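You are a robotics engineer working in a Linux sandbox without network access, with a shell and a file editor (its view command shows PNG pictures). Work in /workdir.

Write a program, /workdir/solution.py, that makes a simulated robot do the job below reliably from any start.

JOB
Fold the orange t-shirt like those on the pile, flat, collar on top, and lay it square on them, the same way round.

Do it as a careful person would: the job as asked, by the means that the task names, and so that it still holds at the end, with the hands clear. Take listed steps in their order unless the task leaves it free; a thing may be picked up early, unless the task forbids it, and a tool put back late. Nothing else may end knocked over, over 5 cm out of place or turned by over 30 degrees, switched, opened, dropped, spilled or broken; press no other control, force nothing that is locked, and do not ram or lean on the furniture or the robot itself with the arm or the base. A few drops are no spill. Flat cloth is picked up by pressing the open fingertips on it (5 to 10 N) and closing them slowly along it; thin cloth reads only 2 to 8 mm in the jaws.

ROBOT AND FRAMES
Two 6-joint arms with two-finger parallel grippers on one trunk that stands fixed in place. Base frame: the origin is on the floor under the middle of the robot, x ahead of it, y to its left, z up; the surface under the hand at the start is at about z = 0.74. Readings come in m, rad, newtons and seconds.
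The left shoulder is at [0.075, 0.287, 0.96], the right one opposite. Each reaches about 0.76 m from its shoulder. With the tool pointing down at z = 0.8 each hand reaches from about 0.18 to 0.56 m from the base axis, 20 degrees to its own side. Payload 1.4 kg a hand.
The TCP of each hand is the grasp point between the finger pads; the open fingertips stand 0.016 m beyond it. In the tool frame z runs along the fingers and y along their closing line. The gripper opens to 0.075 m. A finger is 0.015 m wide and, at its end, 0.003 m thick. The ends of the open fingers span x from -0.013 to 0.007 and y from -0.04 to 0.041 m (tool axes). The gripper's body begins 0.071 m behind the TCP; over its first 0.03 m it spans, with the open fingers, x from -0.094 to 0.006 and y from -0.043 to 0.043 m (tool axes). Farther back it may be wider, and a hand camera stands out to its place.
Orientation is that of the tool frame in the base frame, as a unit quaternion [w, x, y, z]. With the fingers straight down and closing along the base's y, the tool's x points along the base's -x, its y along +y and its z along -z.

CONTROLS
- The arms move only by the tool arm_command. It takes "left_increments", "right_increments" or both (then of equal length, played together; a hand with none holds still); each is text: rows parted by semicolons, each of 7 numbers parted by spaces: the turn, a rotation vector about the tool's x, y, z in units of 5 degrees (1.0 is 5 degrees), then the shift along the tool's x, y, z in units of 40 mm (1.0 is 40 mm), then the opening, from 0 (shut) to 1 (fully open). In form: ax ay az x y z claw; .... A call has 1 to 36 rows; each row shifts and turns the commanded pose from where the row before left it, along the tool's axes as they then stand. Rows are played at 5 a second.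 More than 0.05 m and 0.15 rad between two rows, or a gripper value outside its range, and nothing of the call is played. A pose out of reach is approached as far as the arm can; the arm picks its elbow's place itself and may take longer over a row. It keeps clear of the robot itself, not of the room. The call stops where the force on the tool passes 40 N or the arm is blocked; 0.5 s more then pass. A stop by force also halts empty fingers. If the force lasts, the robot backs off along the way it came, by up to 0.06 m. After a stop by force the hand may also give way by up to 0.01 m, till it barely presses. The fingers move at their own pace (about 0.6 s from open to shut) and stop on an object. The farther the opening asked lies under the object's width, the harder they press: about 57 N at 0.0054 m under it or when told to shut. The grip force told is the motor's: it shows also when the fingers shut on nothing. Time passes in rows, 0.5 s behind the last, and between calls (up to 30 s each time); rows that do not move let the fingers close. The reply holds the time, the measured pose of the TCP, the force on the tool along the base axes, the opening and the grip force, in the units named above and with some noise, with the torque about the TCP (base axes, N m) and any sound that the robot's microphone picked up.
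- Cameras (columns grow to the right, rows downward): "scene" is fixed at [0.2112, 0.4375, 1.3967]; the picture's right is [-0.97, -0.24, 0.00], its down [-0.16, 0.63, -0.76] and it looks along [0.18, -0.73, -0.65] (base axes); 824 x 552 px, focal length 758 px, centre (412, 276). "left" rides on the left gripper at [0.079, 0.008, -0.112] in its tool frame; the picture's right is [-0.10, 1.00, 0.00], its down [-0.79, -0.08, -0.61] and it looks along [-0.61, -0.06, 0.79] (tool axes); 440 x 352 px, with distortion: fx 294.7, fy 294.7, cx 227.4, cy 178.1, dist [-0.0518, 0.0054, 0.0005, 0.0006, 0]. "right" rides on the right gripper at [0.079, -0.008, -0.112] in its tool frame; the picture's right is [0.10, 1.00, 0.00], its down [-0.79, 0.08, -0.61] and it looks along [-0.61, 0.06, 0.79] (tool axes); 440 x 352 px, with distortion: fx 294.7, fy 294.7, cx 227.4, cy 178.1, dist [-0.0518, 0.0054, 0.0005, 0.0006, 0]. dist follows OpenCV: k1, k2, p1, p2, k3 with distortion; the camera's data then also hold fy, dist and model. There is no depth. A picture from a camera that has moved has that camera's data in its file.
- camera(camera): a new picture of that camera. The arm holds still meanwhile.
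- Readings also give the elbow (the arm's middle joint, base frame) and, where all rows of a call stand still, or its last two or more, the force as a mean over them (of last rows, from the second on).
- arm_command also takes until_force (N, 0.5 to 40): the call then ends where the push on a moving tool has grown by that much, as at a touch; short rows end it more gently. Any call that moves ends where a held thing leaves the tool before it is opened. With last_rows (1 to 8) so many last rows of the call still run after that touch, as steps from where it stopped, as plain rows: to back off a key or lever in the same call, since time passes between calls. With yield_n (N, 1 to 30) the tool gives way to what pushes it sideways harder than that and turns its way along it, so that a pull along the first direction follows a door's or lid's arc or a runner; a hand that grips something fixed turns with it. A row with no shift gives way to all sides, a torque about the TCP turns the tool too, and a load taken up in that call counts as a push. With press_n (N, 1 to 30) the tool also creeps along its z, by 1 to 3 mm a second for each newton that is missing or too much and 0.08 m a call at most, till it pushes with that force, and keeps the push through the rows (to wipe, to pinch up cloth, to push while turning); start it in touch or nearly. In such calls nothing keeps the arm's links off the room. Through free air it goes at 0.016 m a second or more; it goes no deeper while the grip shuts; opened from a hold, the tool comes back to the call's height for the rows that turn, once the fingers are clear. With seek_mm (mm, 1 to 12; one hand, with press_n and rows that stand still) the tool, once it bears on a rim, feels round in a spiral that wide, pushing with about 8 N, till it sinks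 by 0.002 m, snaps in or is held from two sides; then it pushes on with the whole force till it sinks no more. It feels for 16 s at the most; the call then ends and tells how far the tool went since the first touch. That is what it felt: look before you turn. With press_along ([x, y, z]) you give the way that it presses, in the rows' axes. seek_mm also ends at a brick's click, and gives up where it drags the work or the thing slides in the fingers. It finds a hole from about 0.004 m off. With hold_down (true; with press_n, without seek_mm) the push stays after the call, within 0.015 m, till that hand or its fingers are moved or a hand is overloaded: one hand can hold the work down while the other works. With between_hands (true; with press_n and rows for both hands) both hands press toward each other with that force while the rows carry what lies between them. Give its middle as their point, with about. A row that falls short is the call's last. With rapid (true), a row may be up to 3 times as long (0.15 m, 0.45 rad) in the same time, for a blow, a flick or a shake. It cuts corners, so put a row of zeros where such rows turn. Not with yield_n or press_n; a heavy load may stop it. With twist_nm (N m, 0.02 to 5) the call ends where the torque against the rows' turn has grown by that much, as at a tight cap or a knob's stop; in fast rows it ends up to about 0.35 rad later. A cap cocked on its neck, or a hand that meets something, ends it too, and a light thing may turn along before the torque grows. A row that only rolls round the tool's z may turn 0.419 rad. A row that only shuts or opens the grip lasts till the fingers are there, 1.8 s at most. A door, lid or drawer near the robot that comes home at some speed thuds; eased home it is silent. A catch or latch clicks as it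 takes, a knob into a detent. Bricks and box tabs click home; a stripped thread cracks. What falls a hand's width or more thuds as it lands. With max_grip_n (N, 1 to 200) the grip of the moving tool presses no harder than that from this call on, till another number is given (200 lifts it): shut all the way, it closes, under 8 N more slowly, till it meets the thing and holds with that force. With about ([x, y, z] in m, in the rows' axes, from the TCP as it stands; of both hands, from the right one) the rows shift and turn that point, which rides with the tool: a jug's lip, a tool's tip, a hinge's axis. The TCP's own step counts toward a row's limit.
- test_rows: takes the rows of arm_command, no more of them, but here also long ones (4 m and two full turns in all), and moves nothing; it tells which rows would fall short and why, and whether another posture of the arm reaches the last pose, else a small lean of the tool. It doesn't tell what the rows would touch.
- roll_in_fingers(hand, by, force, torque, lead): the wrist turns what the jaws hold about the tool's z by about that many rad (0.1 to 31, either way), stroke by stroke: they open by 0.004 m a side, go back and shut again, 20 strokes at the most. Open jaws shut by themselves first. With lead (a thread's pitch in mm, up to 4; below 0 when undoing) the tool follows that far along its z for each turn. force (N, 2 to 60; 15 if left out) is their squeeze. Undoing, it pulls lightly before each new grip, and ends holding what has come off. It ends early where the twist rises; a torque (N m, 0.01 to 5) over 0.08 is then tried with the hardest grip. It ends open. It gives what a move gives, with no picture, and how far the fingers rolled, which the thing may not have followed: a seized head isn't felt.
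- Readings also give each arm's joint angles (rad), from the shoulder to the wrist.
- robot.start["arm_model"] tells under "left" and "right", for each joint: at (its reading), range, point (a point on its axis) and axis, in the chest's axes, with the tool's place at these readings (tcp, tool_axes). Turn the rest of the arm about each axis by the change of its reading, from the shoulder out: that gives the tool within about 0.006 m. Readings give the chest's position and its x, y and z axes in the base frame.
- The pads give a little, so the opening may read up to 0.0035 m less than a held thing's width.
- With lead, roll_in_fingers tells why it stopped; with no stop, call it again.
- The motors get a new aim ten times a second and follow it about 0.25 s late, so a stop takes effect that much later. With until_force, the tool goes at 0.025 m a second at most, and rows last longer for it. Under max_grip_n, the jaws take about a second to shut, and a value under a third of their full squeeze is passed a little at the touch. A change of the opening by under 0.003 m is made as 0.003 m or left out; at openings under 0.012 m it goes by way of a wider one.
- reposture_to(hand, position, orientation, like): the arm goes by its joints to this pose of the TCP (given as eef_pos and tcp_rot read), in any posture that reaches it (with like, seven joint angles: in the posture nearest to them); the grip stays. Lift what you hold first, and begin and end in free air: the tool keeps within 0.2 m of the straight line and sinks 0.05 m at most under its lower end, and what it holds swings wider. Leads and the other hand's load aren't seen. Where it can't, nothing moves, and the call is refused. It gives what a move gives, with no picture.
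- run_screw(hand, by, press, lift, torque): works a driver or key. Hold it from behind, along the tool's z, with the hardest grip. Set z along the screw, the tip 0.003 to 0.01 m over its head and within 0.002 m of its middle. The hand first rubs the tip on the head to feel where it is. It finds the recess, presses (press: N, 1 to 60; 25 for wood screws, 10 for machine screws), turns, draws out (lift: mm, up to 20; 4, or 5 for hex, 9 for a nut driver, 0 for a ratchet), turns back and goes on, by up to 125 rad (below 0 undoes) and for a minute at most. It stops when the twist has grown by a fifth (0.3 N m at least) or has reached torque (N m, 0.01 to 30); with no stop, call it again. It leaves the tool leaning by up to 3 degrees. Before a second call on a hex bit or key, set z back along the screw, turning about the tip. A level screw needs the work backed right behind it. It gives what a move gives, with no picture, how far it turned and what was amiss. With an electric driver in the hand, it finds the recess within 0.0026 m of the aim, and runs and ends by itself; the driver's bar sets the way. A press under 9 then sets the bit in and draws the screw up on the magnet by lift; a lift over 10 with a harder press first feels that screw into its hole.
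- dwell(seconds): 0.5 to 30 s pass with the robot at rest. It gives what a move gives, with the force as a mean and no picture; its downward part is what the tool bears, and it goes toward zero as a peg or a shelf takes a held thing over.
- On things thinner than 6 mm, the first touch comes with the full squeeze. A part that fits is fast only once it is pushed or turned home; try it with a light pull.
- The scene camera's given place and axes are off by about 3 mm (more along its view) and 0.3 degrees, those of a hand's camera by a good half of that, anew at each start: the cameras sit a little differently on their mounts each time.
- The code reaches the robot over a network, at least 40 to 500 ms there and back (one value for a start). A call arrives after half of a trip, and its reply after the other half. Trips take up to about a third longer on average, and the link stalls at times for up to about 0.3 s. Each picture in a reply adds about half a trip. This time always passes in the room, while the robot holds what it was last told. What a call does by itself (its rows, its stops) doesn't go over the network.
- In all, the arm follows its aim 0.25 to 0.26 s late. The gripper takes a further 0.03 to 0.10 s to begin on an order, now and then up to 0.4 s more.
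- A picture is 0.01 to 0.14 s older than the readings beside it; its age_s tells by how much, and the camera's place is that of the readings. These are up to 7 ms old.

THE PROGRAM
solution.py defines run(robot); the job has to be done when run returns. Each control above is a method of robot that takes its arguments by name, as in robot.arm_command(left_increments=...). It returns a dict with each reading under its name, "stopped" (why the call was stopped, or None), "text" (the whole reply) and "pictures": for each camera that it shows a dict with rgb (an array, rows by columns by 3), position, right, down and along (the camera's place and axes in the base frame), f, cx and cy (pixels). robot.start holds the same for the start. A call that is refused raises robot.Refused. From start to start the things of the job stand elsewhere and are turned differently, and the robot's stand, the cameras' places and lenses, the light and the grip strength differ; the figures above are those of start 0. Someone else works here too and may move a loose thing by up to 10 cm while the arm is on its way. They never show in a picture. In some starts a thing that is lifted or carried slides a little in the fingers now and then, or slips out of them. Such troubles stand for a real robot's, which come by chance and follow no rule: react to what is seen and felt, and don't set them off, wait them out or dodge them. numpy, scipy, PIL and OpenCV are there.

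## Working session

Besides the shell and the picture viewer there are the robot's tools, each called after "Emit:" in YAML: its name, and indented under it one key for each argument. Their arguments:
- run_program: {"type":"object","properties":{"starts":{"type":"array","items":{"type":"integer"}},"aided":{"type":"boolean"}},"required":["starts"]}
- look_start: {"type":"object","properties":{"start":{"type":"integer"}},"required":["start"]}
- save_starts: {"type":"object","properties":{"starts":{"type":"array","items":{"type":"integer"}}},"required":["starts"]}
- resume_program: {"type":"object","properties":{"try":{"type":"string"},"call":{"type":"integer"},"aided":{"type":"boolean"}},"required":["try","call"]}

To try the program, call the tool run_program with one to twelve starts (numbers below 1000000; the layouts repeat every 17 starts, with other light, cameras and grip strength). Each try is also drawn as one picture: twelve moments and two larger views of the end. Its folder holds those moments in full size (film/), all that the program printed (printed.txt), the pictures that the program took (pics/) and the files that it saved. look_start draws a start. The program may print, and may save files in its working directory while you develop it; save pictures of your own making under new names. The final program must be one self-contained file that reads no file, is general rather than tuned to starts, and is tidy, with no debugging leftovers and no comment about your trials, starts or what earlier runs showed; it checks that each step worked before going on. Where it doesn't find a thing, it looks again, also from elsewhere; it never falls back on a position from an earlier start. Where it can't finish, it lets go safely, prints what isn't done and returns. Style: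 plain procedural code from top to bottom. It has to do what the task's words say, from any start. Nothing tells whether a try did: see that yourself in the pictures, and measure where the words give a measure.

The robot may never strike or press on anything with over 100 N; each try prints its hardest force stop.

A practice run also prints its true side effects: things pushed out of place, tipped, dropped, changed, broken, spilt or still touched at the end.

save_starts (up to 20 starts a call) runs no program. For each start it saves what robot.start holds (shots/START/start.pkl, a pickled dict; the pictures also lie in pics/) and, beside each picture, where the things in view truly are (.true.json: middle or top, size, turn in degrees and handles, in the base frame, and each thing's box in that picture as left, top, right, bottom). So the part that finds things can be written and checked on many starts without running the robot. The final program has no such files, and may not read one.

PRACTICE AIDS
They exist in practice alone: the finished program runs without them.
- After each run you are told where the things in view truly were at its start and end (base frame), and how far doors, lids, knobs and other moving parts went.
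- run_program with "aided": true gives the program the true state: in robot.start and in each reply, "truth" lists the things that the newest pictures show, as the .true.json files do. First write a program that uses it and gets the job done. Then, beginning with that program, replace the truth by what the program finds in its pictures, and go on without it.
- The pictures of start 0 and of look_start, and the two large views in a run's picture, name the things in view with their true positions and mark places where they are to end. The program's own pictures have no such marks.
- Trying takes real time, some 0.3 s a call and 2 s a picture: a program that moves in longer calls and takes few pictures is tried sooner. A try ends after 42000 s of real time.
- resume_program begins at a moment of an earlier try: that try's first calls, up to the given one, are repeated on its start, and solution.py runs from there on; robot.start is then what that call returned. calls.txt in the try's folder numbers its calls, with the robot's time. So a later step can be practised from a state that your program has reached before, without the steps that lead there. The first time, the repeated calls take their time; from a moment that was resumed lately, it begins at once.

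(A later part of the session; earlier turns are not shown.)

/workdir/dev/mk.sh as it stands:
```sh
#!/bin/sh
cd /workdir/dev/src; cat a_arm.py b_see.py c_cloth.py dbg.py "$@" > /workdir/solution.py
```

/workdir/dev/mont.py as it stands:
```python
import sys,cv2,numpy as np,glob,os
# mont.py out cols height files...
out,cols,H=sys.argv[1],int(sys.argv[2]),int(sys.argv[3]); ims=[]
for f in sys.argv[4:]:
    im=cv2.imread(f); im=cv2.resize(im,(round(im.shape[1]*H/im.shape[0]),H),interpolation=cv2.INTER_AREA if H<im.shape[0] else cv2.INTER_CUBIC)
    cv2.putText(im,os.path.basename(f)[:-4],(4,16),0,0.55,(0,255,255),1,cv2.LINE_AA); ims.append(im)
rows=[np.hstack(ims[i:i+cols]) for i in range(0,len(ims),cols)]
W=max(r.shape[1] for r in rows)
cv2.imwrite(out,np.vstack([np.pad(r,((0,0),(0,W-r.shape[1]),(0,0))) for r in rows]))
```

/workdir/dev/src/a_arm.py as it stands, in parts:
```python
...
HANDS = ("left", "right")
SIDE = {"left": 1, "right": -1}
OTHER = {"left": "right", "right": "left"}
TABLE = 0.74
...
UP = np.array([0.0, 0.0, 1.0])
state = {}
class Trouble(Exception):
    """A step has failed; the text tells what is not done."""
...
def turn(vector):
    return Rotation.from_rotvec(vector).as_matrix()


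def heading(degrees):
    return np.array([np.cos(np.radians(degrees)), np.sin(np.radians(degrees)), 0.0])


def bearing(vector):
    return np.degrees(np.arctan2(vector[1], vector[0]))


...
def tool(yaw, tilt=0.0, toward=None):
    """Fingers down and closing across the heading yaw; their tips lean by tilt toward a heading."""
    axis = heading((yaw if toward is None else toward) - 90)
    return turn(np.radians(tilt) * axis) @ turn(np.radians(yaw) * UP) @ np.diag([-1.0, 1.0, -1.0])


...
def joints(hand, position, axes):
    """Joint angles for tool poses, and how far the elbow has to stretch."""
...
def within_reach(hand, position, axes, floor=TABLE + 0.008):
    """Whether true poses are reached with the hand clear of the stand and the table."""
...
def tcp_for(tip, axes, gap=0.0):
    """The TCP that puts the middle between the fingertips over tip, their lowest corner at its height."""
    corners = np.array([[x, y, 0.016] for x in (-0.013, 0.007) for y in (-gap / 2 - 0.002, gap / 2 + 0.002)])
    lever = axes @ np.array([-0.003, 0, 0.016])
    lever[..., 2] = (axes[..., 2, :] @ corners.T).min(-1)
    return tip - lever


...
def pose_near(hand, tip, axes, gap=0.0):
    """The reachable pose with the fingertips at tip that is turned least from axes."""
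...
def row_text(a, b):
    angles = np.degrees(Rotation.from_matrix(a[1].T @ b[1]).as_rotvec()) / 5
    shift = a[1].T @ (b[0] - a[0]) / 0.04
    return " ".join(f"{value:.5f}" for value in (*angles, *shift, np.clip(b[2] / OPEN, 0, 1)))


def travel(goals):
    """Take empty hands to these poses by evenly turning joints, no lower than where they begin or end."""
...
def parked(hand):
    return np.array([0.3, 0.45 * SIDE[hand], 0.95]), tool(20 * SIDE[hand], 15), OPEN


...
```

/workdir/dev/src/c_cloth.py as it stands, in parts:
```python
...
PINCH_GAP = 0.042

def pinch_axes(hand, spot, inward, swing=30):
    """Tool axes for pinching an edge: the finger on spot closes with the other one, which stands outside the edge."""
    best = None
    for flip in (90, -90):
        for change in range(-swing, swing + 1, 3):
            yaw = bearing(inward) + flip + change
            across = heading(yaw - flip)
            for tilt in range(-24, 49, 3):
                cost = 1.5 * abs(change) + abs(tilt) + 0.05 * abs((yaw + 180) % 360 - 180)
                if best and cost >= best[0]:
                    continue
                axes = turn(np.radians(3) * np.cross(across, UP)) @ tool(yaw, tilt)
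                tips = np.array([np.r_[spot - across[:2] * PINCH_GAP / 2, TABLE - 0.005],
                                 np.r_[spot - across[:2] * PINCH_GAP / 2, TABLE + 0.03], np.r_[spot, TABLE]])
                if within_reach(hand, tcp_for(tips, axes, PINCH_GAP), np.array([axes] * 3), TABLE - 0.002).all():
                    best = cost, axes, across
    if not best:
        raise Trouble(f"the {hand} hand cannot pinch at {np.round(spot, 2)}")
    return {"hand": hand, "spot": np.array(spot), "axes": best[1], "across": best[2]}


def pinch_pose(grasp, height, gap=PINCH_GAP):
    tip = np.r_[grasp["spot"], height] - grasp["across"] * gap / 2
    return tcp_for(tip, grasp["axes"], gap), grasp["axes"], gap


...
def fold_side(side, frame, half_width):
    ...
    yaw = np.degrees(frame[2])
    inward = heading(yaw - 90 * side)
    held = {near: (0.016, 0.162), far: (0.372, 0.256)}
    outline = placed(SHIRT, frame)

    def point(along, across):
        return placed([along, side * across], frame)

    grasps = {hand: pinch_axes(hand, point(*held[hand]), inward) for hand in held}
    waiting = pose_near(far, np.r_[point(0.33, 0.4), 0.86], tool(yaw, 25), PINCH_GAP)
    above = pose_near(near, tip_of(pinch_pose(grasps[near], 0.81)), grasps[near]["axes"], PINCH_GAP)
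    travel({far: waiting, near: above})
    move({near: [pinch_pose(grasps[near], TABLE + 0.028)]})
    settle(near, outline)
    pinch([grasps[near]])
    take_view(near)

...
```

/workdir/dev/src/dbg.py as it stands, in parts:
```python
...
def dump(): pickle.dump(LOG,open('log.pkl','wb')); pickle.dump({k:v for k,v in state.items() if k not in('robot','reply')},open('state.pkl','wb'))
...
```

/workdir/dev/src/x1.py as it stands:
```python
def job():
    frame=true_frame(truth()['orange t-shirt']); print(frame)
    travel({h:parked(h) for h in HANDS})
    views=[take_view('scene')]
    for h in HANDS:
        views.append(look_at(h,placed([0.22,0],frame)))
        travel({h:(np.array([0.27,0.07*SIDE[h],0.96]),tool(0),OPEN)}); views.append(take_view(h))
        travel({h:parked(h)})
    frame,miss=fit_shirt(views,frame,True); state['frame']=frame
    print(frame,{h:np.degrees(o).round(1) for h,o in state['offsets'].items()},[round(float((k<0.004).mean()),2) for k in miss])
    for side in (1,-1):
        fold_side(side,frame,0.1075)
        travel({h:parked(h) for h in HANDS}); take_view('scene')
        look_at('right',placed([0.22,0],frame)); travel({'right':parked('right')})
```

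```bash
cd /workdir/dev; python3 - <<'EOF'
s=open('src/c_cloth.py').read()
a=s.index('def pinch_axes'); b=s.index('def pinch_pose')
s=s[:a]+'''def plan_pinch(hand, spot, inward, swing=48):
    """A pinch of an edge: one finger stands on spot, and the other one, outside the edge, closes toward it."""
    flip, change, tilt = (a.ravel() for a in np.meshgrid([90, -90], np.arange(-swing, swing + 1, 3), np.arange(-33, 49, 3)))
    yaw = np.radians(bearing(inward) + flip + change)
    across = np.c_[np.cos(yaw - np.radians(flip)), np.sin(yaw - np.radians(flip)), 0 * yaw]
    axes = (turn(np.radians(2) * np.cross(across, UP)) @ turn(yaw[:, None] * UP)
            @ turn(np.radians(tilt)[:, None] * [0, -1, 0]) @ tool(0))
    good = True
    for height, gap in ((-0.005, PINCH_GAP), (0.03, PINCH_GAP), (-0.005, 0.0)):
        tips = np.r_[spot, TABLE + height] - across * gap / 2
        good = good & within_reach(hand, tcp_for(tips, axes, gap), axes, TABLE - 0.002)
    if not good.any():
        raise Trouble(f"the {hand} hand cannot pinch at {np.round(spot, 2)}")
    best = np.where(good, np.abs(change) + np.abs(tilt) - 3 * np.cos(yaw), 999).argmin()
    print("   pinch", hand, np.round(spot, 3), "yaw", np.degrees(yaw[best]).round(), "change", change[best], "tilt", tilt[best])
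    return {"hand": hand, "spot": np.array(spot), "axes": axes[best], "across": across[best]}


'''+s[b:]
s=s.replace('pinch_axes','plan_pinch')
open('src/c_cloth.py','w').write(s)
EOF
./mk.sh x1.py; python3 fake.py 15 | cut -c1-110 | tail -n +14; cat > t7.py <<'EOF'
exec(open('src/a_arm.py').read()+open('src/b_see.py').read()+open('src/c_cloth.py').read())
state['offsets']={h:np.zeros(6) for h in HANDS}
for x in (0.18,0.195,0.21,0.25,0.3):
  for y in (0.12,0.14,0.16,0.18,0.2):
    try: plan_pinch('right',[x,y],heading(-90))
    except Trouble as e: print(e)
EOF
python3 t7.py
```

```text
[12] travel<job t=19.3 w=0 rows=10 r tip=[ 0.3066 -0.4524  0.9327] err=[-0. -0. -0.] rot=[ 0. -0. -0.] F=[-0.3
[ 0.2335 -0.0017 -0.0137  0.9995] {'left': array([ 0.,  0.,  0., -0., -0., -0.]), 'right': array([-0.,  0.,  0
   pinch right [0.252 0.16 ] yaw -34.0 change -33 tilt -6
   pinch left [0.609 0.249] yaw -1.0 change 0 tilt 18
[13] travel<fold_side<job t=23.6 w=1 rows=18 l tip=[0.5688 0.3935 0.8603] err=[ 0.  0. -0.] rot=[0. 0. 0.] F=[
[13] travel<fold_side<job t=23.6 w=1 rows=18 r tip=[0.2633 0.1774 0.8103] err=[-0.  0.  0.] rot=[ 0. -0. -0.] 
[14] fold_side<job t=24.5 w=1 rows=1 r tip=[0.2633 0.1775 0.7683] err=[-0.  0.  0.] rot=[ 0. -0. -0.] F=[-0.3,
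[15] settle<fold_side<job camera {'camera': 'right'} w=1
   settle right [-0.  0.  0.] [-0.2 -0.2 -0. ] 97 97
[16] pinch<fold_side<job t=27.2 w=1 rows=10 r tip=[0.2519 0.1603 0.7342] err=[ 0. -0.  0.] rot=[ 0. -0. -0.] F
[17] fold_side<job camera {'camera': 'right'} w=1
[18] fold_side<job t=30.5 w=1 rows=13 l tip=[0.6092 0.27   0.7683] err=[0. 0. 0.] rot=[ 0.  0. -0.] F=[-1.3, 0
[18] fold_side<job t=30.5 w=1 rows=13 r tip=[0.2515 0.1347 0.7873] err=[-0. -0.  0.] rot=[ 0. -0. -0.] F=[-0.3
[19] settle<fold_side<job camera {'camera': 'left'} w=1
   settle left [-0. -0. -0.] [-0.  -0.2  0. ] 98 99
[20] pinch<fold_side<job t=33.2 w=1 rows=10 l tip=[0.6089 0.2492 0.7342] err=[-0.  0.  0.] rot=[0. 0. 0.] F=[-
[21] fold_side<job camera {'camera': 'left'} w=1
[22] fold_side<job t=37.1 w=1 rows=16 l tip=[ 0.6049 -0.0427  0.7538] err=[-0.  0.  0.] rot=[-0.  0. -0.] F=[-
[22] fold_side<job t=37.1 w=1 rows=16 r tip=[0.2505 0.0563 0.7511] err=[-0. -0.  0.] rot=[ 0. -0. -0.] F=[-0.3
[23] fold_side<job camera {'camera': 'scene'} w=1
[24] fold_side<job t=39.4 w=1 rows=8 l tip=[ 0.6043 -0.0826  0.8343] err=[0. 0. 0.] rot=[ 0.  0. -0.] F=[-1.3,
[24] fold_side<job t=39.4 w=1 rows=8 r tip=[0.2499 0.0163 0.8322] err=[-0. -0.  0.] rot=[ 0. -0. -0.] F=[-0.3,
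[25] travel<job t=43.5 w=1 rows=17 l tip=[0.3066 0.4524 0.9329] err=[0. 0. 0.] rot=[-0.  0. -0.] F=[-1.3, 0.4,
[25] travel<job t=43.5 w=1 rows=17 r tip=[ 0.3066 -0.4523  0.9329] err=[-0. -0. -0.] rot=[ 0. -0. -0.] F=[-0.3
[26] job camera {'camera': 'scene'} w=1
[27] travel<look_at<job t=46.4 w=1 rows=11 r tip=[ 0.3735 -0.037   1.0903] err=[-0. -0.  0.] rot=[ 0. -0. -0.]
[28] look_at<job camera {'camera': 'right'} w=1
[29] travel<job t=49.3 w=1 rows=11 r tip=[ 0.3066 -0.4523  0.9329] err=[-0. -0. -0.] rot=[ 0. -0. -0.] F=[-0.3
   pinch left [ 0.247 -0.164] yaw 32.0 change 33 tilt -9
   pinch right [ 0.602 -0.263] yaw -1.0 change 0 tilt 15
[30] travel<fold_side<job t=53.6 w=1 rows=18 l tip=[ 0.2585 -0.1816  0.8103] err=[0. 0. 0.] rot=[-0.  0.  0.] 
[30] travel<fold_side<job t=53.6 w=1 rows=18 r tip=[ 0.5579 -0.4059  0.8602] err=[-0. -0.  0.] rot=[ 0. -0. -0
[31] fold_side<job t=54.5 w=1 rows=1 l tip=[ 0.2585 -0.1816  0.7683] err=[0. 0. 0.] rot=[-0.  0.  0.] F=[-1.3,
[32] settle<fold_side<job camera {'camera': 'left'} w=1
   settle left [ 0. -0. -0.] [ 0.2 -0.   0. ] 92 92
[33] pinch<fold_side<job t=57.2 w=1 rows=10 l tip=[ 0.2471 -0.1639  0.7342] err=[0. 0. 0.] rot=[-0.  0. -0.] F
[34] fold_side<job camera {'camera': 'left'} w=1
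[35] fold_side<job t=60.5 w=1 rows=13 l tip=[ 0.2475 -0.1384  0.7873] err=[0. 0. 0.] rot=[0. 0. 0.] F=[-1.3, 0
[35] fold_side<job t=60.5 w=1 rows=13 r tip=[ 0.6015 -0.2836  0.7682] err=[-0. -0.  0.] rot=[ 0. -0. -0.] F=[-
[36] settle<fold_side<job camera {'camera': 'right'} w=1
   settle right [ 0. -0. -0.] [0.1 0.2 0. ] 90 90
[37] pinch<fold_side<job t=63.2 w=1 rows=10 r tip=[ 0.6017 -0.2628  0.7342] err=[-0. -0.  0.] rot=[ 0. -0. -0.
[38] fold_side<job camera {'camera': 'right'} w=1
[39] fold_side<job t=67.1 w=1 rows=16 l tip=[ 0.2486 -0.06    0.7508] err=[0. 0. 0.] rot=[0. 0. 0.] F=[-1.3, 0
[39] fold_side<job t=67.1 w=1 rows=16 r tip=[0.6057 0.0291 0.7598] err=[ 0. -0.  0.] rot=[ 0. -0. -0.] F=[-0.3
[40] fold_side<job camera {'camera': 'scene'} w=1
[41] fold_side<job t=69.8 w=1 rows=10 l tip=[ 0.2492 -0.0199  0.8321] err=[0. 0. 0.] rot=[0. 0. 0.] F=[-1.3, 0
[41] fold_side<job t=69.8 w=1 rows=10 r tip=[0.6062 0.069  0.8403] err=[ 0. -0.  0.] rot=[ 0. -0. -0.] F=[-0.3
[42] travel<job t=73.7 w=1 rows=16 l tip=[0.3066 0.4524 0.9329] err=[0. 0. 0.] rot=[0. 0. 0.] F=[-1.3, 0.4, 0.
[42] travel<job t=73.7 w=1 rows=16 r tip=[ 0.3066 -0.4523  0.9329] err=[-0. -0. -0.] rot=[ 0. -0. -0.] F=[-0.3
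[43] job camera {'camera': 'scene'} w=1
[44] travel<look_at<job t=76.6 w=1 rows=11 r tip=[ 0.3735 -0.037   1.0903] err=[-0. -0.  0.] rot=[ 0. -0. -0.]
[45] look_at<job camera {'camera': 'right'} w=1
[46] travel<job t=79.5 w=1 rows=11 r tip=[ 0.3066 -0.4523  0.9329] err=[-0. -0.  0.] rot=[ 0. -0. -0.] F=[-0.3
   pinch right [0.18 0.12] yaw 0.0 change 0 tilt -6
   pinch right [0.18 0.14] yaw 0.0 change 0 tilt -6
   pinch right [0.18 0.16] yaw -3.0 change -3 tilt -6
   pinch right [0.18 0.18] yaw -21.0 change -21 tilt -18
   pinch right [0.18 0.2 ] yaw -30.0 change -30 tilt -24
   pinch right [0.195 0.12 ] yaw 0.0 change 0 tilt -6
   pinch right [0.195 0.14 ] yaw 0.0 change 0 tilt -6
   pinch right [0.195 0.16 ] yaw -9.0 change -9 tilt -6
   pinch right [0.195 0.18 ] yaw -27.0 change -27 tilt -9
   pinch right [0.195 0.2  ] yaw -33.0 change -33 tilt -18
   pinch right [0.21 0.12] yaw 0.0 change 0 tilt -6
   pinch right [0.21 0.14] yaw 0.0 change 0 tilt -6
   pinch right [0.21 0.16] yaw -15.0 change -15 tilt -6
   pinch right [0.21 0.18] yaw -30.0 change -30 tilt -9
   pinch right [0.21 0.2 ] yaw -39.0 change -39 tilt -12
   pinch right [0.25 0.12] yaw 0.0 change 0 tilt -6
   pinch right [0.25 0.14] yaw -180.0 change 0 tilt 9
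   pinch right [0.25 0.16] yaw -33.0 change -33 tilt -6
   pinch right [0.25 0.18] yaw -45.0 change -45 tilt -6
   pinch right [0.25 0.2 ] yaw -45.0 change -45 tilt -21
   pinch right [0.3  0.12] yaw 0.0 change 0 tilt 6
   pinch right [0.3  0.14] yaw -180.0 change 0 tilt 0
   pinch right [0.3  0.16] yaw -180.0 change 0 tilt -6
   pinch right [0.3  0.18] yaw 39.0 change 39 tilt 18
   pinch right [0.3 0.2] yaw 45.0 change 45 tilt 21
```

```bash
cd /workdir/dev; python3 - <<'EOF'
s=open('src/c_cloth.py').read()
a=s.index('def plan_pinch'); b=s.index('    axes = (turn(np.radians(2)')
s=s[:a]+'''def plan_pinch(hand, spot, inward, yaw, swing=48):
    """A pinch of an edge: one finger stands on spot, and the other one, outside the edge, closes toward it."""
    change, tilt = (a.ravel() for a in np.meshgrid(np.arange(-swing, swing + 1, 3), np.arange(-33, 49, 3)))
    yaw = np.radians(yaw + change)
    across = turn(np.radians(change)[:, None] * UP) @ inward
'''+s[b:]
s=s.replace(' - 3 * np.cos(yaw), 999',', 999').replace('point(*held[hand]), inward)','point(*held[hand]), inward, yaw)')
open('src/c_cloth.py','w').write(s)
EOF
./mk.sh x1.py; python3 fake.py 15 | cut -c1-110 | grep pinch
```

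```text
   pinch right [0.252 0.16 ] yaw -34.0 change -33 tilt -6
   pinch left [0.609 0.249] yaw -1.0 change 0 tilt 18
[16] pinch<fold_side<job t=27.2 w=1 rows=10 r tip=[0.2519 0.1603 0.7342] err=[ 0. -0.  0.] rot=[ 0. -0. -0.] F
[20] pinch<fold_side<job t=33.2 w=1 rows=10 l tip=[0.6089 0.2492 0.7342] err=[-0.  0.  0.] rot=[0. 0. 0.] F=[-
   pinch left [ 0.247 -0.164] yaw 32.0 change 33 tilt -9
   pinch right [ 0.602 -0.263] yaw -1.0 change 0 tilt 15
[33] pinch<fold_side<job t=57.2 w=1 rows=10 l tip=[ 0.2471 -0.1639  0.7342] err=[0. 0. 0.] rot=[-0.  0. -0.] F
[37] pinch<fold_side<job t=63.2 w=1 rows=10 r tip=[ 0.6017 -0.2628  0.7342] err=[-0. -0.  0.] rot=[ 0. -0. -0.
```

Emit:
run_program:
  starts: [15]
  aided: true

```text
start 15: the program ran to its end; ended at 88 s after 46 calls; force stops 0; side effects: none; picture: runs/008_start15/film.png
truly, at the start (base frame, m): orange t-shirt middle [0.493, -0.005, 0.742], its own corners (two of the hem, then the upper outer ends) [[0.231, -0.184, 0.742], [0.236, 0.181, 0.743], [0.624, 0.267, 0.743], [0.616, -0.282, 0.743]], the middle of its top edge [0.717, -0.009, 0.742], 100% lying open; folded blue t-shirt middle [0.515, 0.451, 0.771], turned -72.0 degrees; folded grey t-shirt middle [0.517, 0.458, 0.75], turned -74.0 degrees
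truly, at the end (base frame, m): orange t-shirt middle [0.473, -0.003, 0.747], its own corners (two of the hem, then the upper outer ends) [[0.222, -0.065, 0.757], [0.224, 0.03, 0.752], [0.609, -0.005, 0.754], [0.581, 0.046, 0.759]], the middle of its top edge [0.694, 0.003, 0.742], 55% lying open; folded blue t-shirt middle [0.515, 0.451, 0.771], turned -72.0 degrees; folded grey t-shirt middle [0.517, 0.458, 0.75], turned -74.0 degrees
94 94
[33] pinch<fold_side<job t=64.4 w=148 rows=10 l tip=[ 0.2457 -0.1825  0.7463] err=[10.  -6.3 11.3] rot=[-1.5 -1.   0.1] F=[4.1, 0.8, 19.1] gap=0.0027 gf=53.8
[34] fold_side<job camera {'camera': 'left'} w=150
[35] fold_side<job t=68.2 w=173 rows=13 l tip=[ 0.2482 -0.1439  0.7825] err=[ 5.6  2.3 -8.7] rot=[ 1.5 -1.2  1.3] F=[1.9, -0.6, -2.0] gap=0.0025 gf=54.1
[35] fold_side<job t=68.2 w=173 rows=13 r tip=[ 0.6053 -0.2815  0.776 ] err=[-0.4  0.7 11.1] rot=[ 0.3 -0.9  0.7] F=[0.9, 0.9, 1.5] gap=0.0415 gf=0.0
[36] settle<fold_side<job camera {'camera': 'right'} w=176
   settle right [ 0.2 -0.4 -0.5] [13.8 -8.9  0.7] 62 91
[37] pinch<fold_side<job t=71.5 w=197 rows=10 r tip=[ 0.5926 -0.2565  0.7402] err=[ 0.5 -3.6 20.7] rot=[-0.8 -0.6  0.8] F=[-6.6, -3.3, 20.0] gap=0.0015 gf=53.7
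[38] fold_side<job camera {'camera': 'right'} w=200
[39] fold_side<job t=75.2 w=221 rows=16 l tip=[ 0.2477 -0.0829  0.7805] err=[  1.4 -13.8  23.8] rot=[-6.1 -8.5  1. ] F=[0.5, -1.1, -1.4] gap=0.0025 gf=54.2
[39] fold_side<job t=75.2 w=221 rows=16 r tip=[ 0.5888 -0.0008  0.8467] err=[ -4.5 -42.5  87.5] rot=[-4.3 -0.1  0.6] F=[0.2, 0.8, -0.4] gap=0.0015 gf=54.6
   !! ["left hand out of reach, approached as far as the arm can: row 12 (row 12: the arm would meet the robot's body; short by 0.004 m and 0.0 rad)"]
[40] fold_side<job camera {'camera': 'scene'} w=223
[41] fold_side<job t=77.3 w=234 rows=10 l tip=[ 0.2475 -0.0844  0.7815] err=[  2.4 -57.5 -57.5] rot=[ 0.7 -0.6  0.6] F=[1.1, -1.3, 0.4] gap=0.005 gf=0.4
[41] fold_side<job t=77.3 w=234 rows=10 r tip=[0.5957 0.0126 0.8169] err=[  3.7 -69.6 -24.1] rot=[-3.4  6.8  0.4] F=[2.3, 2.1, 0.6] gap=0.005 gf=0.0
   !! ["left hand out of reach, approached as far as the arm can: row 1 (row 1: the arm would meet the robot's body; short by 0.008 m and 0.052 rad)"]
[42] travel<job t=81.1 w=241 rows=15 l tip=[0.327  0.4531 0.9287] err=[ 8.9 -1.9 -2.4] rot=[-0.7 -1.9  0.5] F=[0.4, -0.3, -1.1] gap=0.075 gf=0.0
[42] travel<job t=81.1 w=241 rows=15 r tip=[ 0.3132 -0.4571  0.9263] err=[-1.   0.7 -5. ] rot=[-0.  -0.4 -1.7] F=[1.1, -0.5, 0.6] gap=0.075 gf=0.0
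[43] job camera {'camera': 'scene'} w=242
[44] travel<look_at<job t=84.6 w=244 rows=11 r tip=[ 0.3808 -0.0361  1.0866] err=[ 1.2 -1.4 -0.7] rot=[ 0.  -2.4  1.1] F=[-1.8, -1.7, -2.2] gap=0.075 gf=0.0
[45] look_at<job camera {'camera': 'right'} w=244
[46] travel<job t=87.9 w=246 rows=11 r tip=[ 0.3102 -0.4485  0.9244] err=[-3.8  8.8 -6.1] rot=[ 2.2  0.2 -2.3] F=[2.3, -1.6, 0.6] gap=0.075 gf=0.0
```

```bash
cd /workdir/runs/008_start15; head -42 printed.txt | cut -c1-200; ls pics/*.png | xargs -n1 basename | tr '\n' ' '
```

```text
[ 0.2335 -0.0015 -0.0142  1.    ]
[1] travel<job t=2.3 w=1 rows=8 l tip=[0.3019 0.4518 0.9324] err=[-4.4 -0.6 -0.3] rot=[-0.2  0.9  0.8] F=[1.5, 0.0, -0.5] gap=0.075 gf=0.0
[1] travel<job t=2.3 w=1 rows=8 r tip=[ 0.3039 -0.4519  0.9311] err=[-2.5  0.6 -1.5] rot=[-0.   0.8 -0.8] F=[1.8, -1.5, 0.4] gap=0.075 gf=0.1
[2] job camera {'camera': 'scene'} w=2
[3] travel<look_at<job t=5.7 w=3 rows=11 l tip=[0.3769 0.03   1.0894] err=[2.7 2.3 0.5] rot=[ 0.6 -2.3 -1.7] F=[-3.1, 0.7, -2.9] gap=0.075 gf=0.1
[4] look_at<job camera {'camera': 'left'} w=4
[5] travel<job t=9.2 w=5 rows=11 l tip=[0.271  0.069  0.9458] err=[-1.8 -1.   2.2] rot=[-0.3  0.7  1.1] F=[-0.2, -0.5, 1.2] gap=0.075 gf=0.0
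[6] job camera {'camera': 'left'} w=6
[7] travel<job t=12.4 w=8 rows=10 l tip=[0.3035 0.4523 0.9321] err=[-2.9 -0.2 -0.5] rot=[0.  0.9 0.8] F=[2.2, 1.6, 0.0] gap=0.075 gf=0.1
[8] travel<look_at<job t=15.4 w=9 rows=11 r tip=[ 0.3767 -0.0391  1.0891] err=[ 2.5 -2.2  0.3] rot=[-0.5 -2.4  1.8] F=[-2.6, -1.6, -1.9] gap=0.075 gf=0.1
[9] look_at<job camera {'camera': 'right'} w=10
[10] travel<job t=18.7 w=11 rows=11 r tip=[ 0.2714 -0.0684  0.945 ] err=[-1.5  1.5  1.4] rot=[ 0.5  0.3 -1.1] F=[0.5, 0.2, -0.2] gap=0.075 gf=0.0
[11] job camera {'camera': 'right'} w=12
[12] travel<job t=21.9 w=13 rows=10 r tip=[ 0.3052 -0.4524  0.9313] err=[-1.1  0.1 -1.3] rot=[ 0.1  1.  -1.2] F=[2.2, -1.3, 0.1] gap=0.075 gf=0.1
[ 0.229  -0.0029 -0.0094  0.9963] {'left': array([ 0. , -0.2, -0.1,  2.5,  1. ,  0.4]), 'right': array([-0.1, -0.4, -0.1,  2.2,  0.8, -2.4])} [0.98, 1.0, 1.0, 0.99, 1.0]
   pinch right [0.246 0.158] yaw -31.0 change -30 tilt -6
   pinch left [0.602 0.249] yaw -1.0 change 0 tilt 15
[13] travel<fold_side<job t=26.9 w=16 rows=18 l tip=[0.5681 0.3919 0.8606] err=[-3.7  0.9 -0.1] rot=[ 0.3  0.8 -0. ] F=[-3.7, -1.0, -0.3] gap=0.042 gf=0.1
[13] travel<fold_side<job t=26.9 w=16 rows=18 r tip=[0.263  0.1862 0.8086] err=[-0.8  1.4  3.5] rot=[ 0.9 -0.   1.2] F=[-1.2, -1.8, 0.9] gap=0.042 gf=0.2
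[14] fold_side<job t=28.1 w=16 rows=2 r tip=[0.2646 0.1812 0.7657] err=[ 0.8 -2.6  1.4] rot=[-0.6 -0.7 -0.5] F=[-2.2, -4.9, -0.3] gap=0.042 gf=0.1
[15] settle<fold_side<job camera {'camera': 'right'} w=17
   settle right [-0.1 -0.   0.1] [ 2.3 -5.2  0.1] 97 97
[16] pinch<fold_side<job t=31.3 w=31 rows=10 r tip=[0.2528 0.1824 0.7447] err=[ 3.4  8.3 16.7] rot=[ 2.3  0.7 -0.1] F=[4.9, -1.1, 20.2] gap=0.002 gf=53.5
[17] fold_side<job camera {'camera': 'right'} w=33
[18] fold_side<job t=34.9 w=55 rows=12 l tip=[0.6135 0.264  0.7689] err=[ 1.  -1.5  2.5] rot=[-0.2 -0.9 -0.8] F=[-5.3, 0.4, 0.4] gap=0.042 gf=0.0
[18] fold_side<job t=34.9 w=55 rows=12 r tip=[0.2504 0.1417 0.7834] err=[ 1.  -2.4 -4.7] rot=[-1.2  0.4 -0.8] F=[2.1, 1.9, -0.6] gap=0.002 gf=53.6
[19] settle<fold_side<job camera {'camera': 'left'} w=58
   settle left [-0.1 -0.2  0.2] [7.3 3.7 0.4] 35 102
[20] pinch<fold_side<job t=38.0 w=76 rows=10 l tip=[0.5997 0.2465 0.741 ] err=[-3.4  4.5 10.8] rot=[ 0.5  0.9 -0.7] F=[-3.2, 2.7, 15.7] gap=0.002 gf=50.0
[21] fold_side<job camera {'camera': 'left'} w=78
[22] fold_side<job t=41.8 w=101 rows=16 l tip=[ 0.5945 -0.0209  0.8175] err=[-3.2 32.3 61.7] rot=[3.6 0.6 0.2] F=[-5.1, 3.4, -0.2] gap=0.002 gf=50.1
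[22] fold_side<job t=41.8 w=101 rows=16 r tip=[0.2486 0.0759 0.7777] err=[-2.5 10.5 24.1] rot=[  2.2 -11.3   3.1] F=[-0.3, -0.4, -0.3] gap=0.002 gf=54.0
   !! ["right hand out of reach, approached as far as the arm can: row 13 (row 13: the arm would meet the robot's body; short by 0.003 m and 0.017 rad)"]
[23] fold_side<job camera {'camera': 'scene'} w=104
[24] fold_side<job t=44.5 w=116 rows=10 l tip=[ 0.5956 -0.0946  0.7583] err=[ -1.6  -2.6 -79.9] rot=[10.2 -3.7 -0.8] F=[3.2, -2.2, -0.8] gap=0.0135 gf=0.0
[24] fold_side<job t=44.5 w=116 rows=10 r tip=[0.248  0.0382 0.7558] err=[  0.1  14.7 -75.4] rot=[-6.5  5.7  0.7] F=[1.4, 1.4, -1.3] gap=0.014 gf=0.1
   !! ["right hand out of reach, approached as far as the arm can: row 6 (row 6: the arm would meet the robot's body; short by 0.004 m and 0.017 rad)"]
[25] travel<job t=48.7 w=127 rows=17 l tip=[0.3194 0.4568 0.9317] err=[ 1.5  1.3 -0.6] rot=[ 1.  -1.3  1.2] F=[1.8, 1.1, 0.8] gap=0.075 gf=0.2
[25] travel<job t=48.7 w=127 rows=17 r tip=[ 0.319  -0.4575  0.9309] err=[4.3 0.1 0.3] rot=[ 0.6 -2.5 -0.7] F=[0.5, -0.1, -1.5] gap=0.0745 gf=0.1
[26] job camera {'camera': 'scene'} w=128
[27] travel<look_at<job t=52.2 w=129 rows=11 r tip=[ 0.3761 -0.0347  1.0888] err=[-3.8  0.1  2.1] rot=[-0.7 -3.8  1.8] F=[-2.3, -0.9, -2.6] gap=0.0745 gf=0.0
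[28] look_at<job camera {'camera': 'right'} w=130
000_left.png 000_right.png 000_scene.png 002_scene.png 004_left.png 007_left.png 011_right.png 013_right.png 019_right.png 021_right.png 024_left.png 026_left.png 029_scene.png 033_scene.png 035_right.png 041_left.png 043_left.png 046_right.png 048_right.png 051_scene.png 055_scene.png 057_right.png 
```

View /workdir/runs/008_start15/film.png

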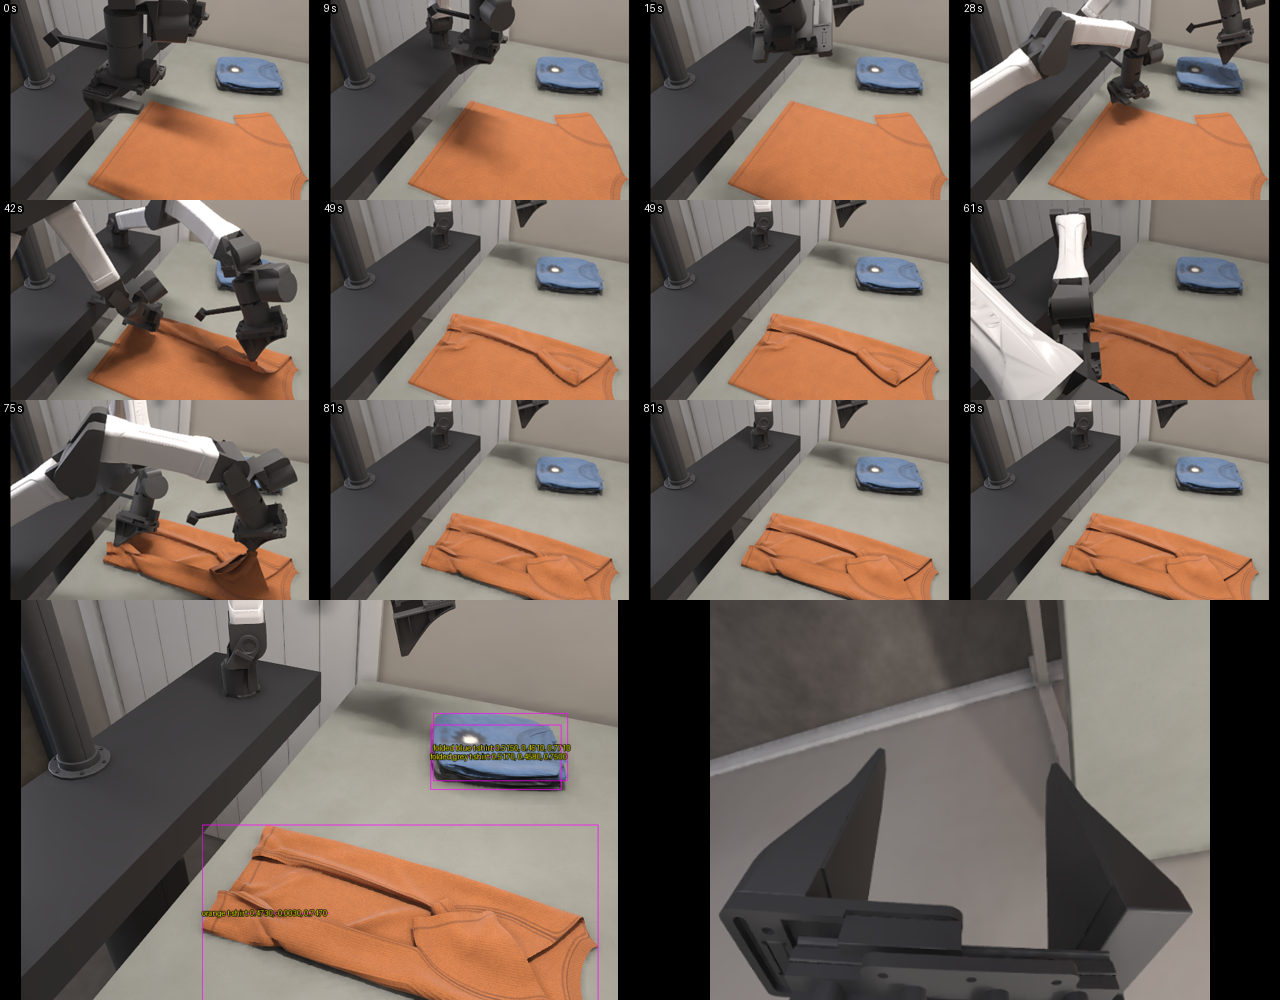

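```bash
cd /workdir/runs/008_start15/pics; python3 ../../../dev/mont.py /tmp/m.png 4 352 019_right.png 021_right.png 024_left.png 026_left.png 041_left.png 043_left.png 046_right.png 048_right.png 035_right.png 057_right.png; python3 ../../../dev/mont.py /tmp/m2.png 2 552 029_scene.png 033_scene.png 051_scene.png 055_scene.png
```

```text
(no output)
```

View /tmp/m.png

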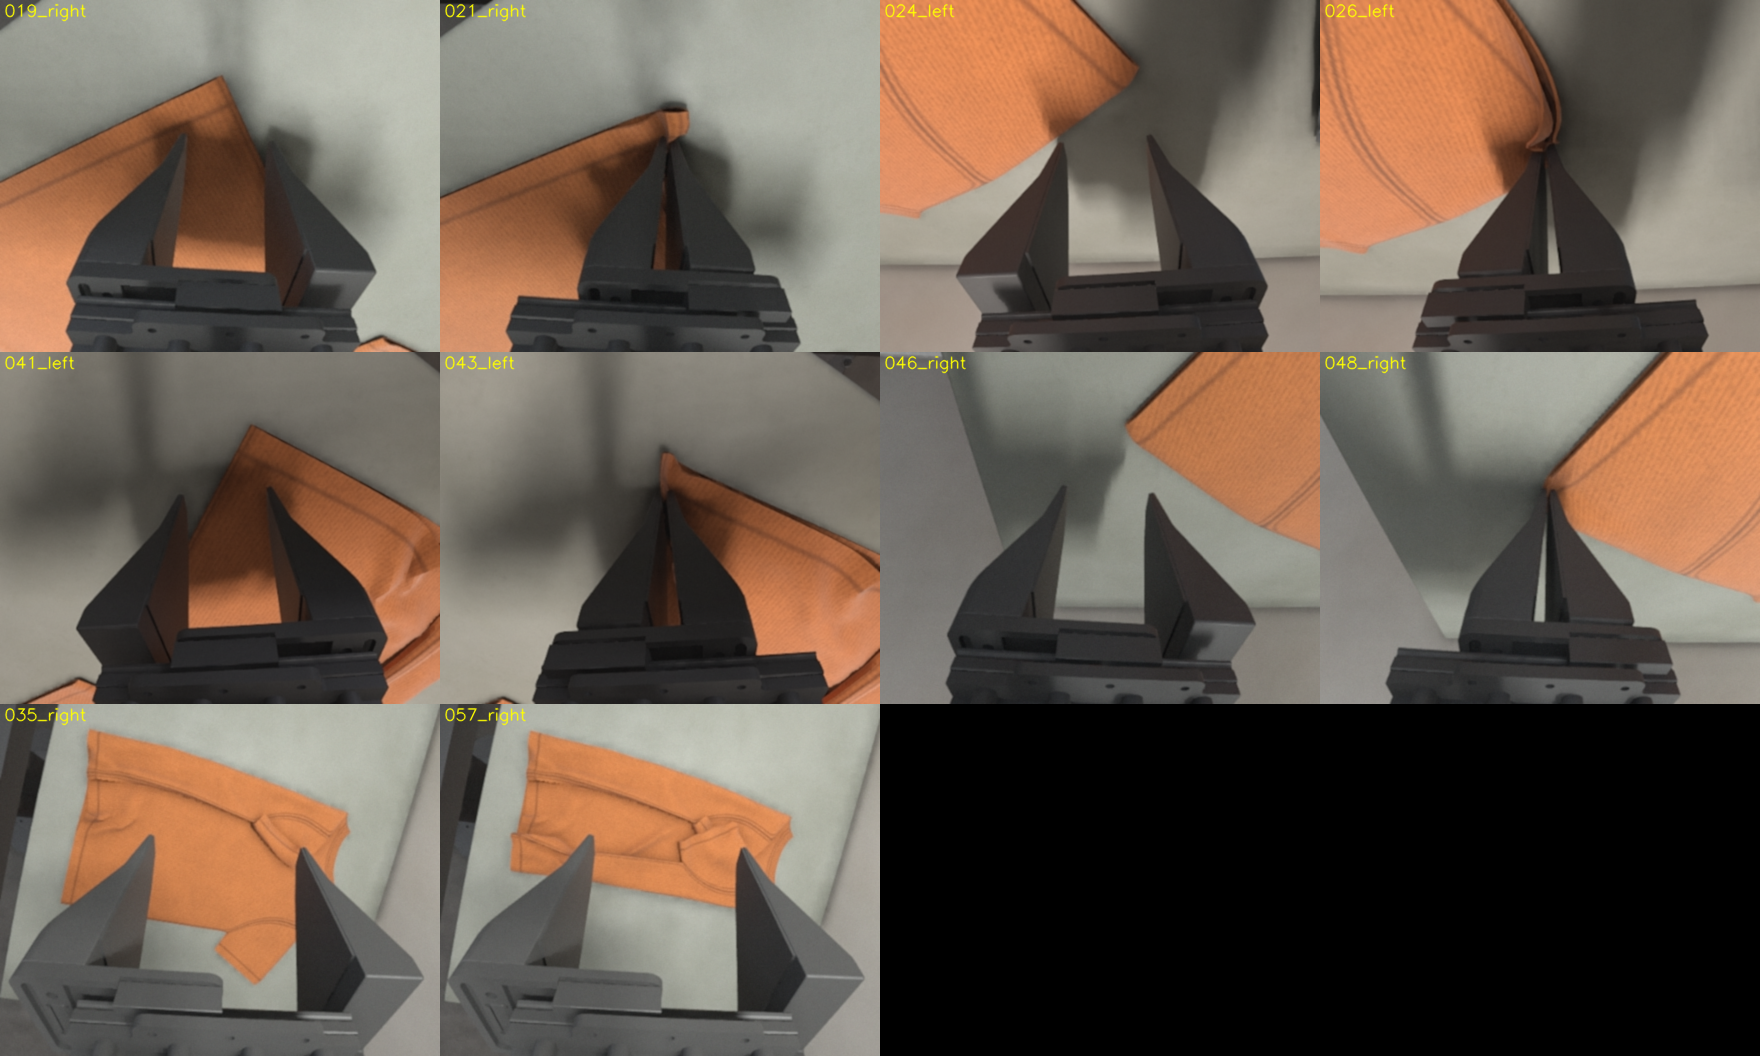

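View /tmp/m2.png

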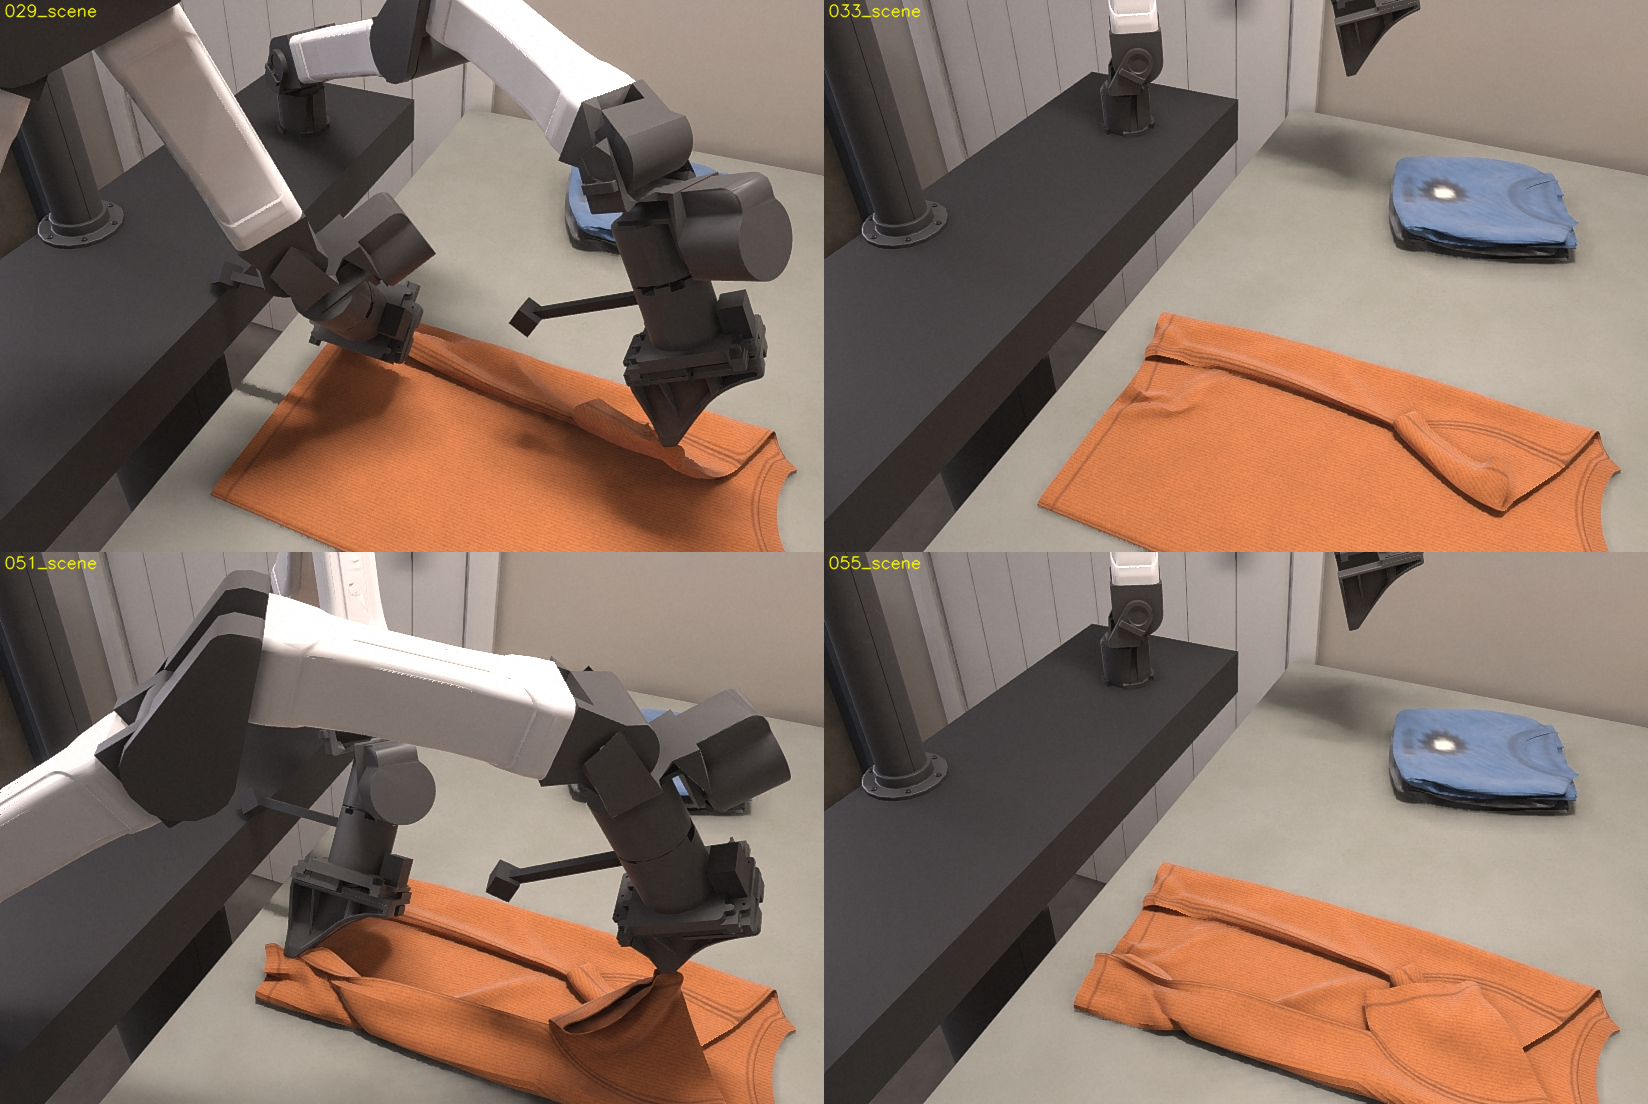

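```bash
cd /workdir/dev/src; cat > x2.py <<'EOF'
def job():
    import re
    rng=np.random.default_rng(1); out=[]
    travel({h:parked(h) for h in HANDS})
    def test(paths):
        rows={h+'_increments':';'.join(row_text(a,b) for a,b in zip([state['command'][h]]+p,p)) for h,p in paths.items()}
        try: t=state['robot'].r.test_rows(**rows)['text']
        except Exception as e: t='REFUSED '+str(e)
        return t
    def ok(h,P,R):
        q,L=joints(h,P,R); return 0.16<L<0.5 and abs(q[3])<1.48 and abs(q[4])<1.4 and abs(q[5])<1.95
    n=0
    while n<90:
        h=HANDS[n%2]; R=tool(rng.uniform(-100,100),rng.uniform(0,60),rng.uniform(-180,180)); y=rng.uniform(-0.15,0.15)+0.1*SIDE[h]; z=rng.choice([0.745,0.76,0.8]); g=rng.choice([0,0.042])
        p=[(tcp_for(np.array([x,y,z]),R,g),R,g) for x in np.arange(0.34,0.165,-0.005)[:34]]
        if not all(ok(h,*k[:2]) for k in p[:26]): continue
        p=[(p[0][0]+[0.03,0,0.03],R,g)]+p; n+=1; out.append(('stand',{h:p},test({h:p})))
    n=0
    while n<110:
        a=HANDS[n%2]; b=OTHER[a]; s=SIDE[a]
        if n%4<2: A=np.array([rng.uniform(0.45,0.62),s*rng.uniform(-0.08,0.25),rng.uniform(0.75,0.9)]); B=np.array([rng.uniform(0.24,0.4),0,rng.uniform(0.75,0.85)]); y0=-s*0.14; y1=s*0.19; Rb=tool(rng.uniform(-50,50),rng.uniform(0,35),90*s+rng.uniform(-40,40)); ya=rng.uniform(-40,40)
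        else: x=rng.uniform(0.28,0.6); z=rng.uniform(0.75,0.95); A=np.array([x,s*rng.uniform(0.0,0.12),z]); B=np.array([x+rng.uniform(-0.06,0.06),0,z]); y0=A[1]-s*0.33; y1=A[1]; Rb=tool(rng.uniform(-90,90),rng.uniform(0,30),rng.uniform(-90,90)); ya=rng.uniform(-90,90)
        try: pa=pose_near(a,A,tool(ya,rng.uniform(0,25),rng.uniform(-60,60)),0.01)
        except Trouble: continue
        p=[(tcp_for(np.array([B[0],y,B[2]]),Rb,0.01),Rb,0.01) for y in np.linspace(y0,y1,34)]
        if not all(within_reach(b,*k[:2]) for k in p[:30]): continue
        P={a:[pa]*34,b:p}; n+=1; out.append(('arms',P,test(P)))
    for k in range(16):
        R=tool(0,3*k); p=[(np.array([0.06+0.44+0.004*3*k+0.003*i,0.3,0.77]),R,0.04) for i in range(34)]; out.append(('reach',{'left':p},test({'left':p})))
    for k in range(6):
        p=[(np.array([0.3+0.02*k,0.3,0.92+0.005*i]),tool(0),0.04) for i in range(34)]; out.append(('pitch',{'left':p},test({'left':p})))
    for s in (-1,1):
        p=[(np.array([0.4,0.3,0.85]),tool(s*(100+i)),0.04) for i in range(34)]; out.append(('roll',{'left':p},test({'left':p})))
        p=[(np.array([0.4,0.3,0.9]),tool(0,60+i,90*s),0.04) for i in range(34)]; out.append(('yaw',{'left':p},test({'left':p})))
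    pickle.dump(out,open('probes.pkl','wb')); print(len(out)); print(out[0][2]); print(out[100][2])
EOF
cd ..; ./mk.sh x2.py
```

```text
(no output)
```

Emit:
run_program:
  starts: [15]
  aided: true

```text
start 15: the program ran to its end; ended at 66 s after 227 calls; force stops 0; side effects: none; picture: runs/009_start15/film.png
truly, at the start (base frame, m): orange t-shirt middle [0.493, -0.005, 0.742], its own corners (two of the hem, then the upper outer ends) [[0.231, -0.184, 0.742], [0.236, 0.181, 0.743], [0.624, 0.267, 0.743], [0.616, -0.282, 0.743]], the middle of its top edge [0.717, -0.009, 0.742], 100% lying open; folded blue t-shirt middle [0.515, 0.451, 0.771], turned -72.0 degrees; folded grey t-shirt middle [0.517, 0.458, 0.75], turned -74.0 degrees
truly, at the end (base frame, m): orange t-shirt middle [0.493, -0.005, 0.742], its own corners (two of the hem, then the upper outer ends) [[0.231, -0.184, 0.742], [0.236, 0.181, 0.743], [0.624, 0.267, 0.743], [0.616, -0.282, 0.743]], the middle of its top edge [0.717, -0.009, 0.742], 100% lying open; folded blue t-shirt middle [0.515, 0.451, 0.771], turned -72.0 degrees; folded grey t-shirt middle [0.517, 0.458, 0.75], turned -74.0 degrees
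[1] travel<job t=2.3 w=1 rows=8 l tip=[0.3021 0.452  0.9326] err=[-4.2 -0.5  0.1] rot=[-0.   1.1  0.8] F=[2.1, 0.3, -0.2] gap=0.075 gf=0.0
[1] travel<job t=2.3 w=1 rows=8 r tip=[ 0.3043 -0.4521  0.9315] err=[-2.1  0.4 -1.2] rot=[ 0.2  0.8 -0.9] F=[1.9, -1.6, 0.4] gap=0.075 gf=0.1
226
left hand would fall short: row 1, 35 (row 1: joint 4 at its end (1 is at the shoulder); short by 0.017 m and 0.087 rad; no clear posture reaches the last pose from here; it does with the tool turned by [-0.192, 0.175, -0.017] rad about the base axes)
right hand would fall short: row 27, 28, 29, 30, 31, 32, 33, 34 (row 27: the arm would meet the other arm; short by 0.004 m and 0.0 rad; another posture of the arm reaches the last pose)
```

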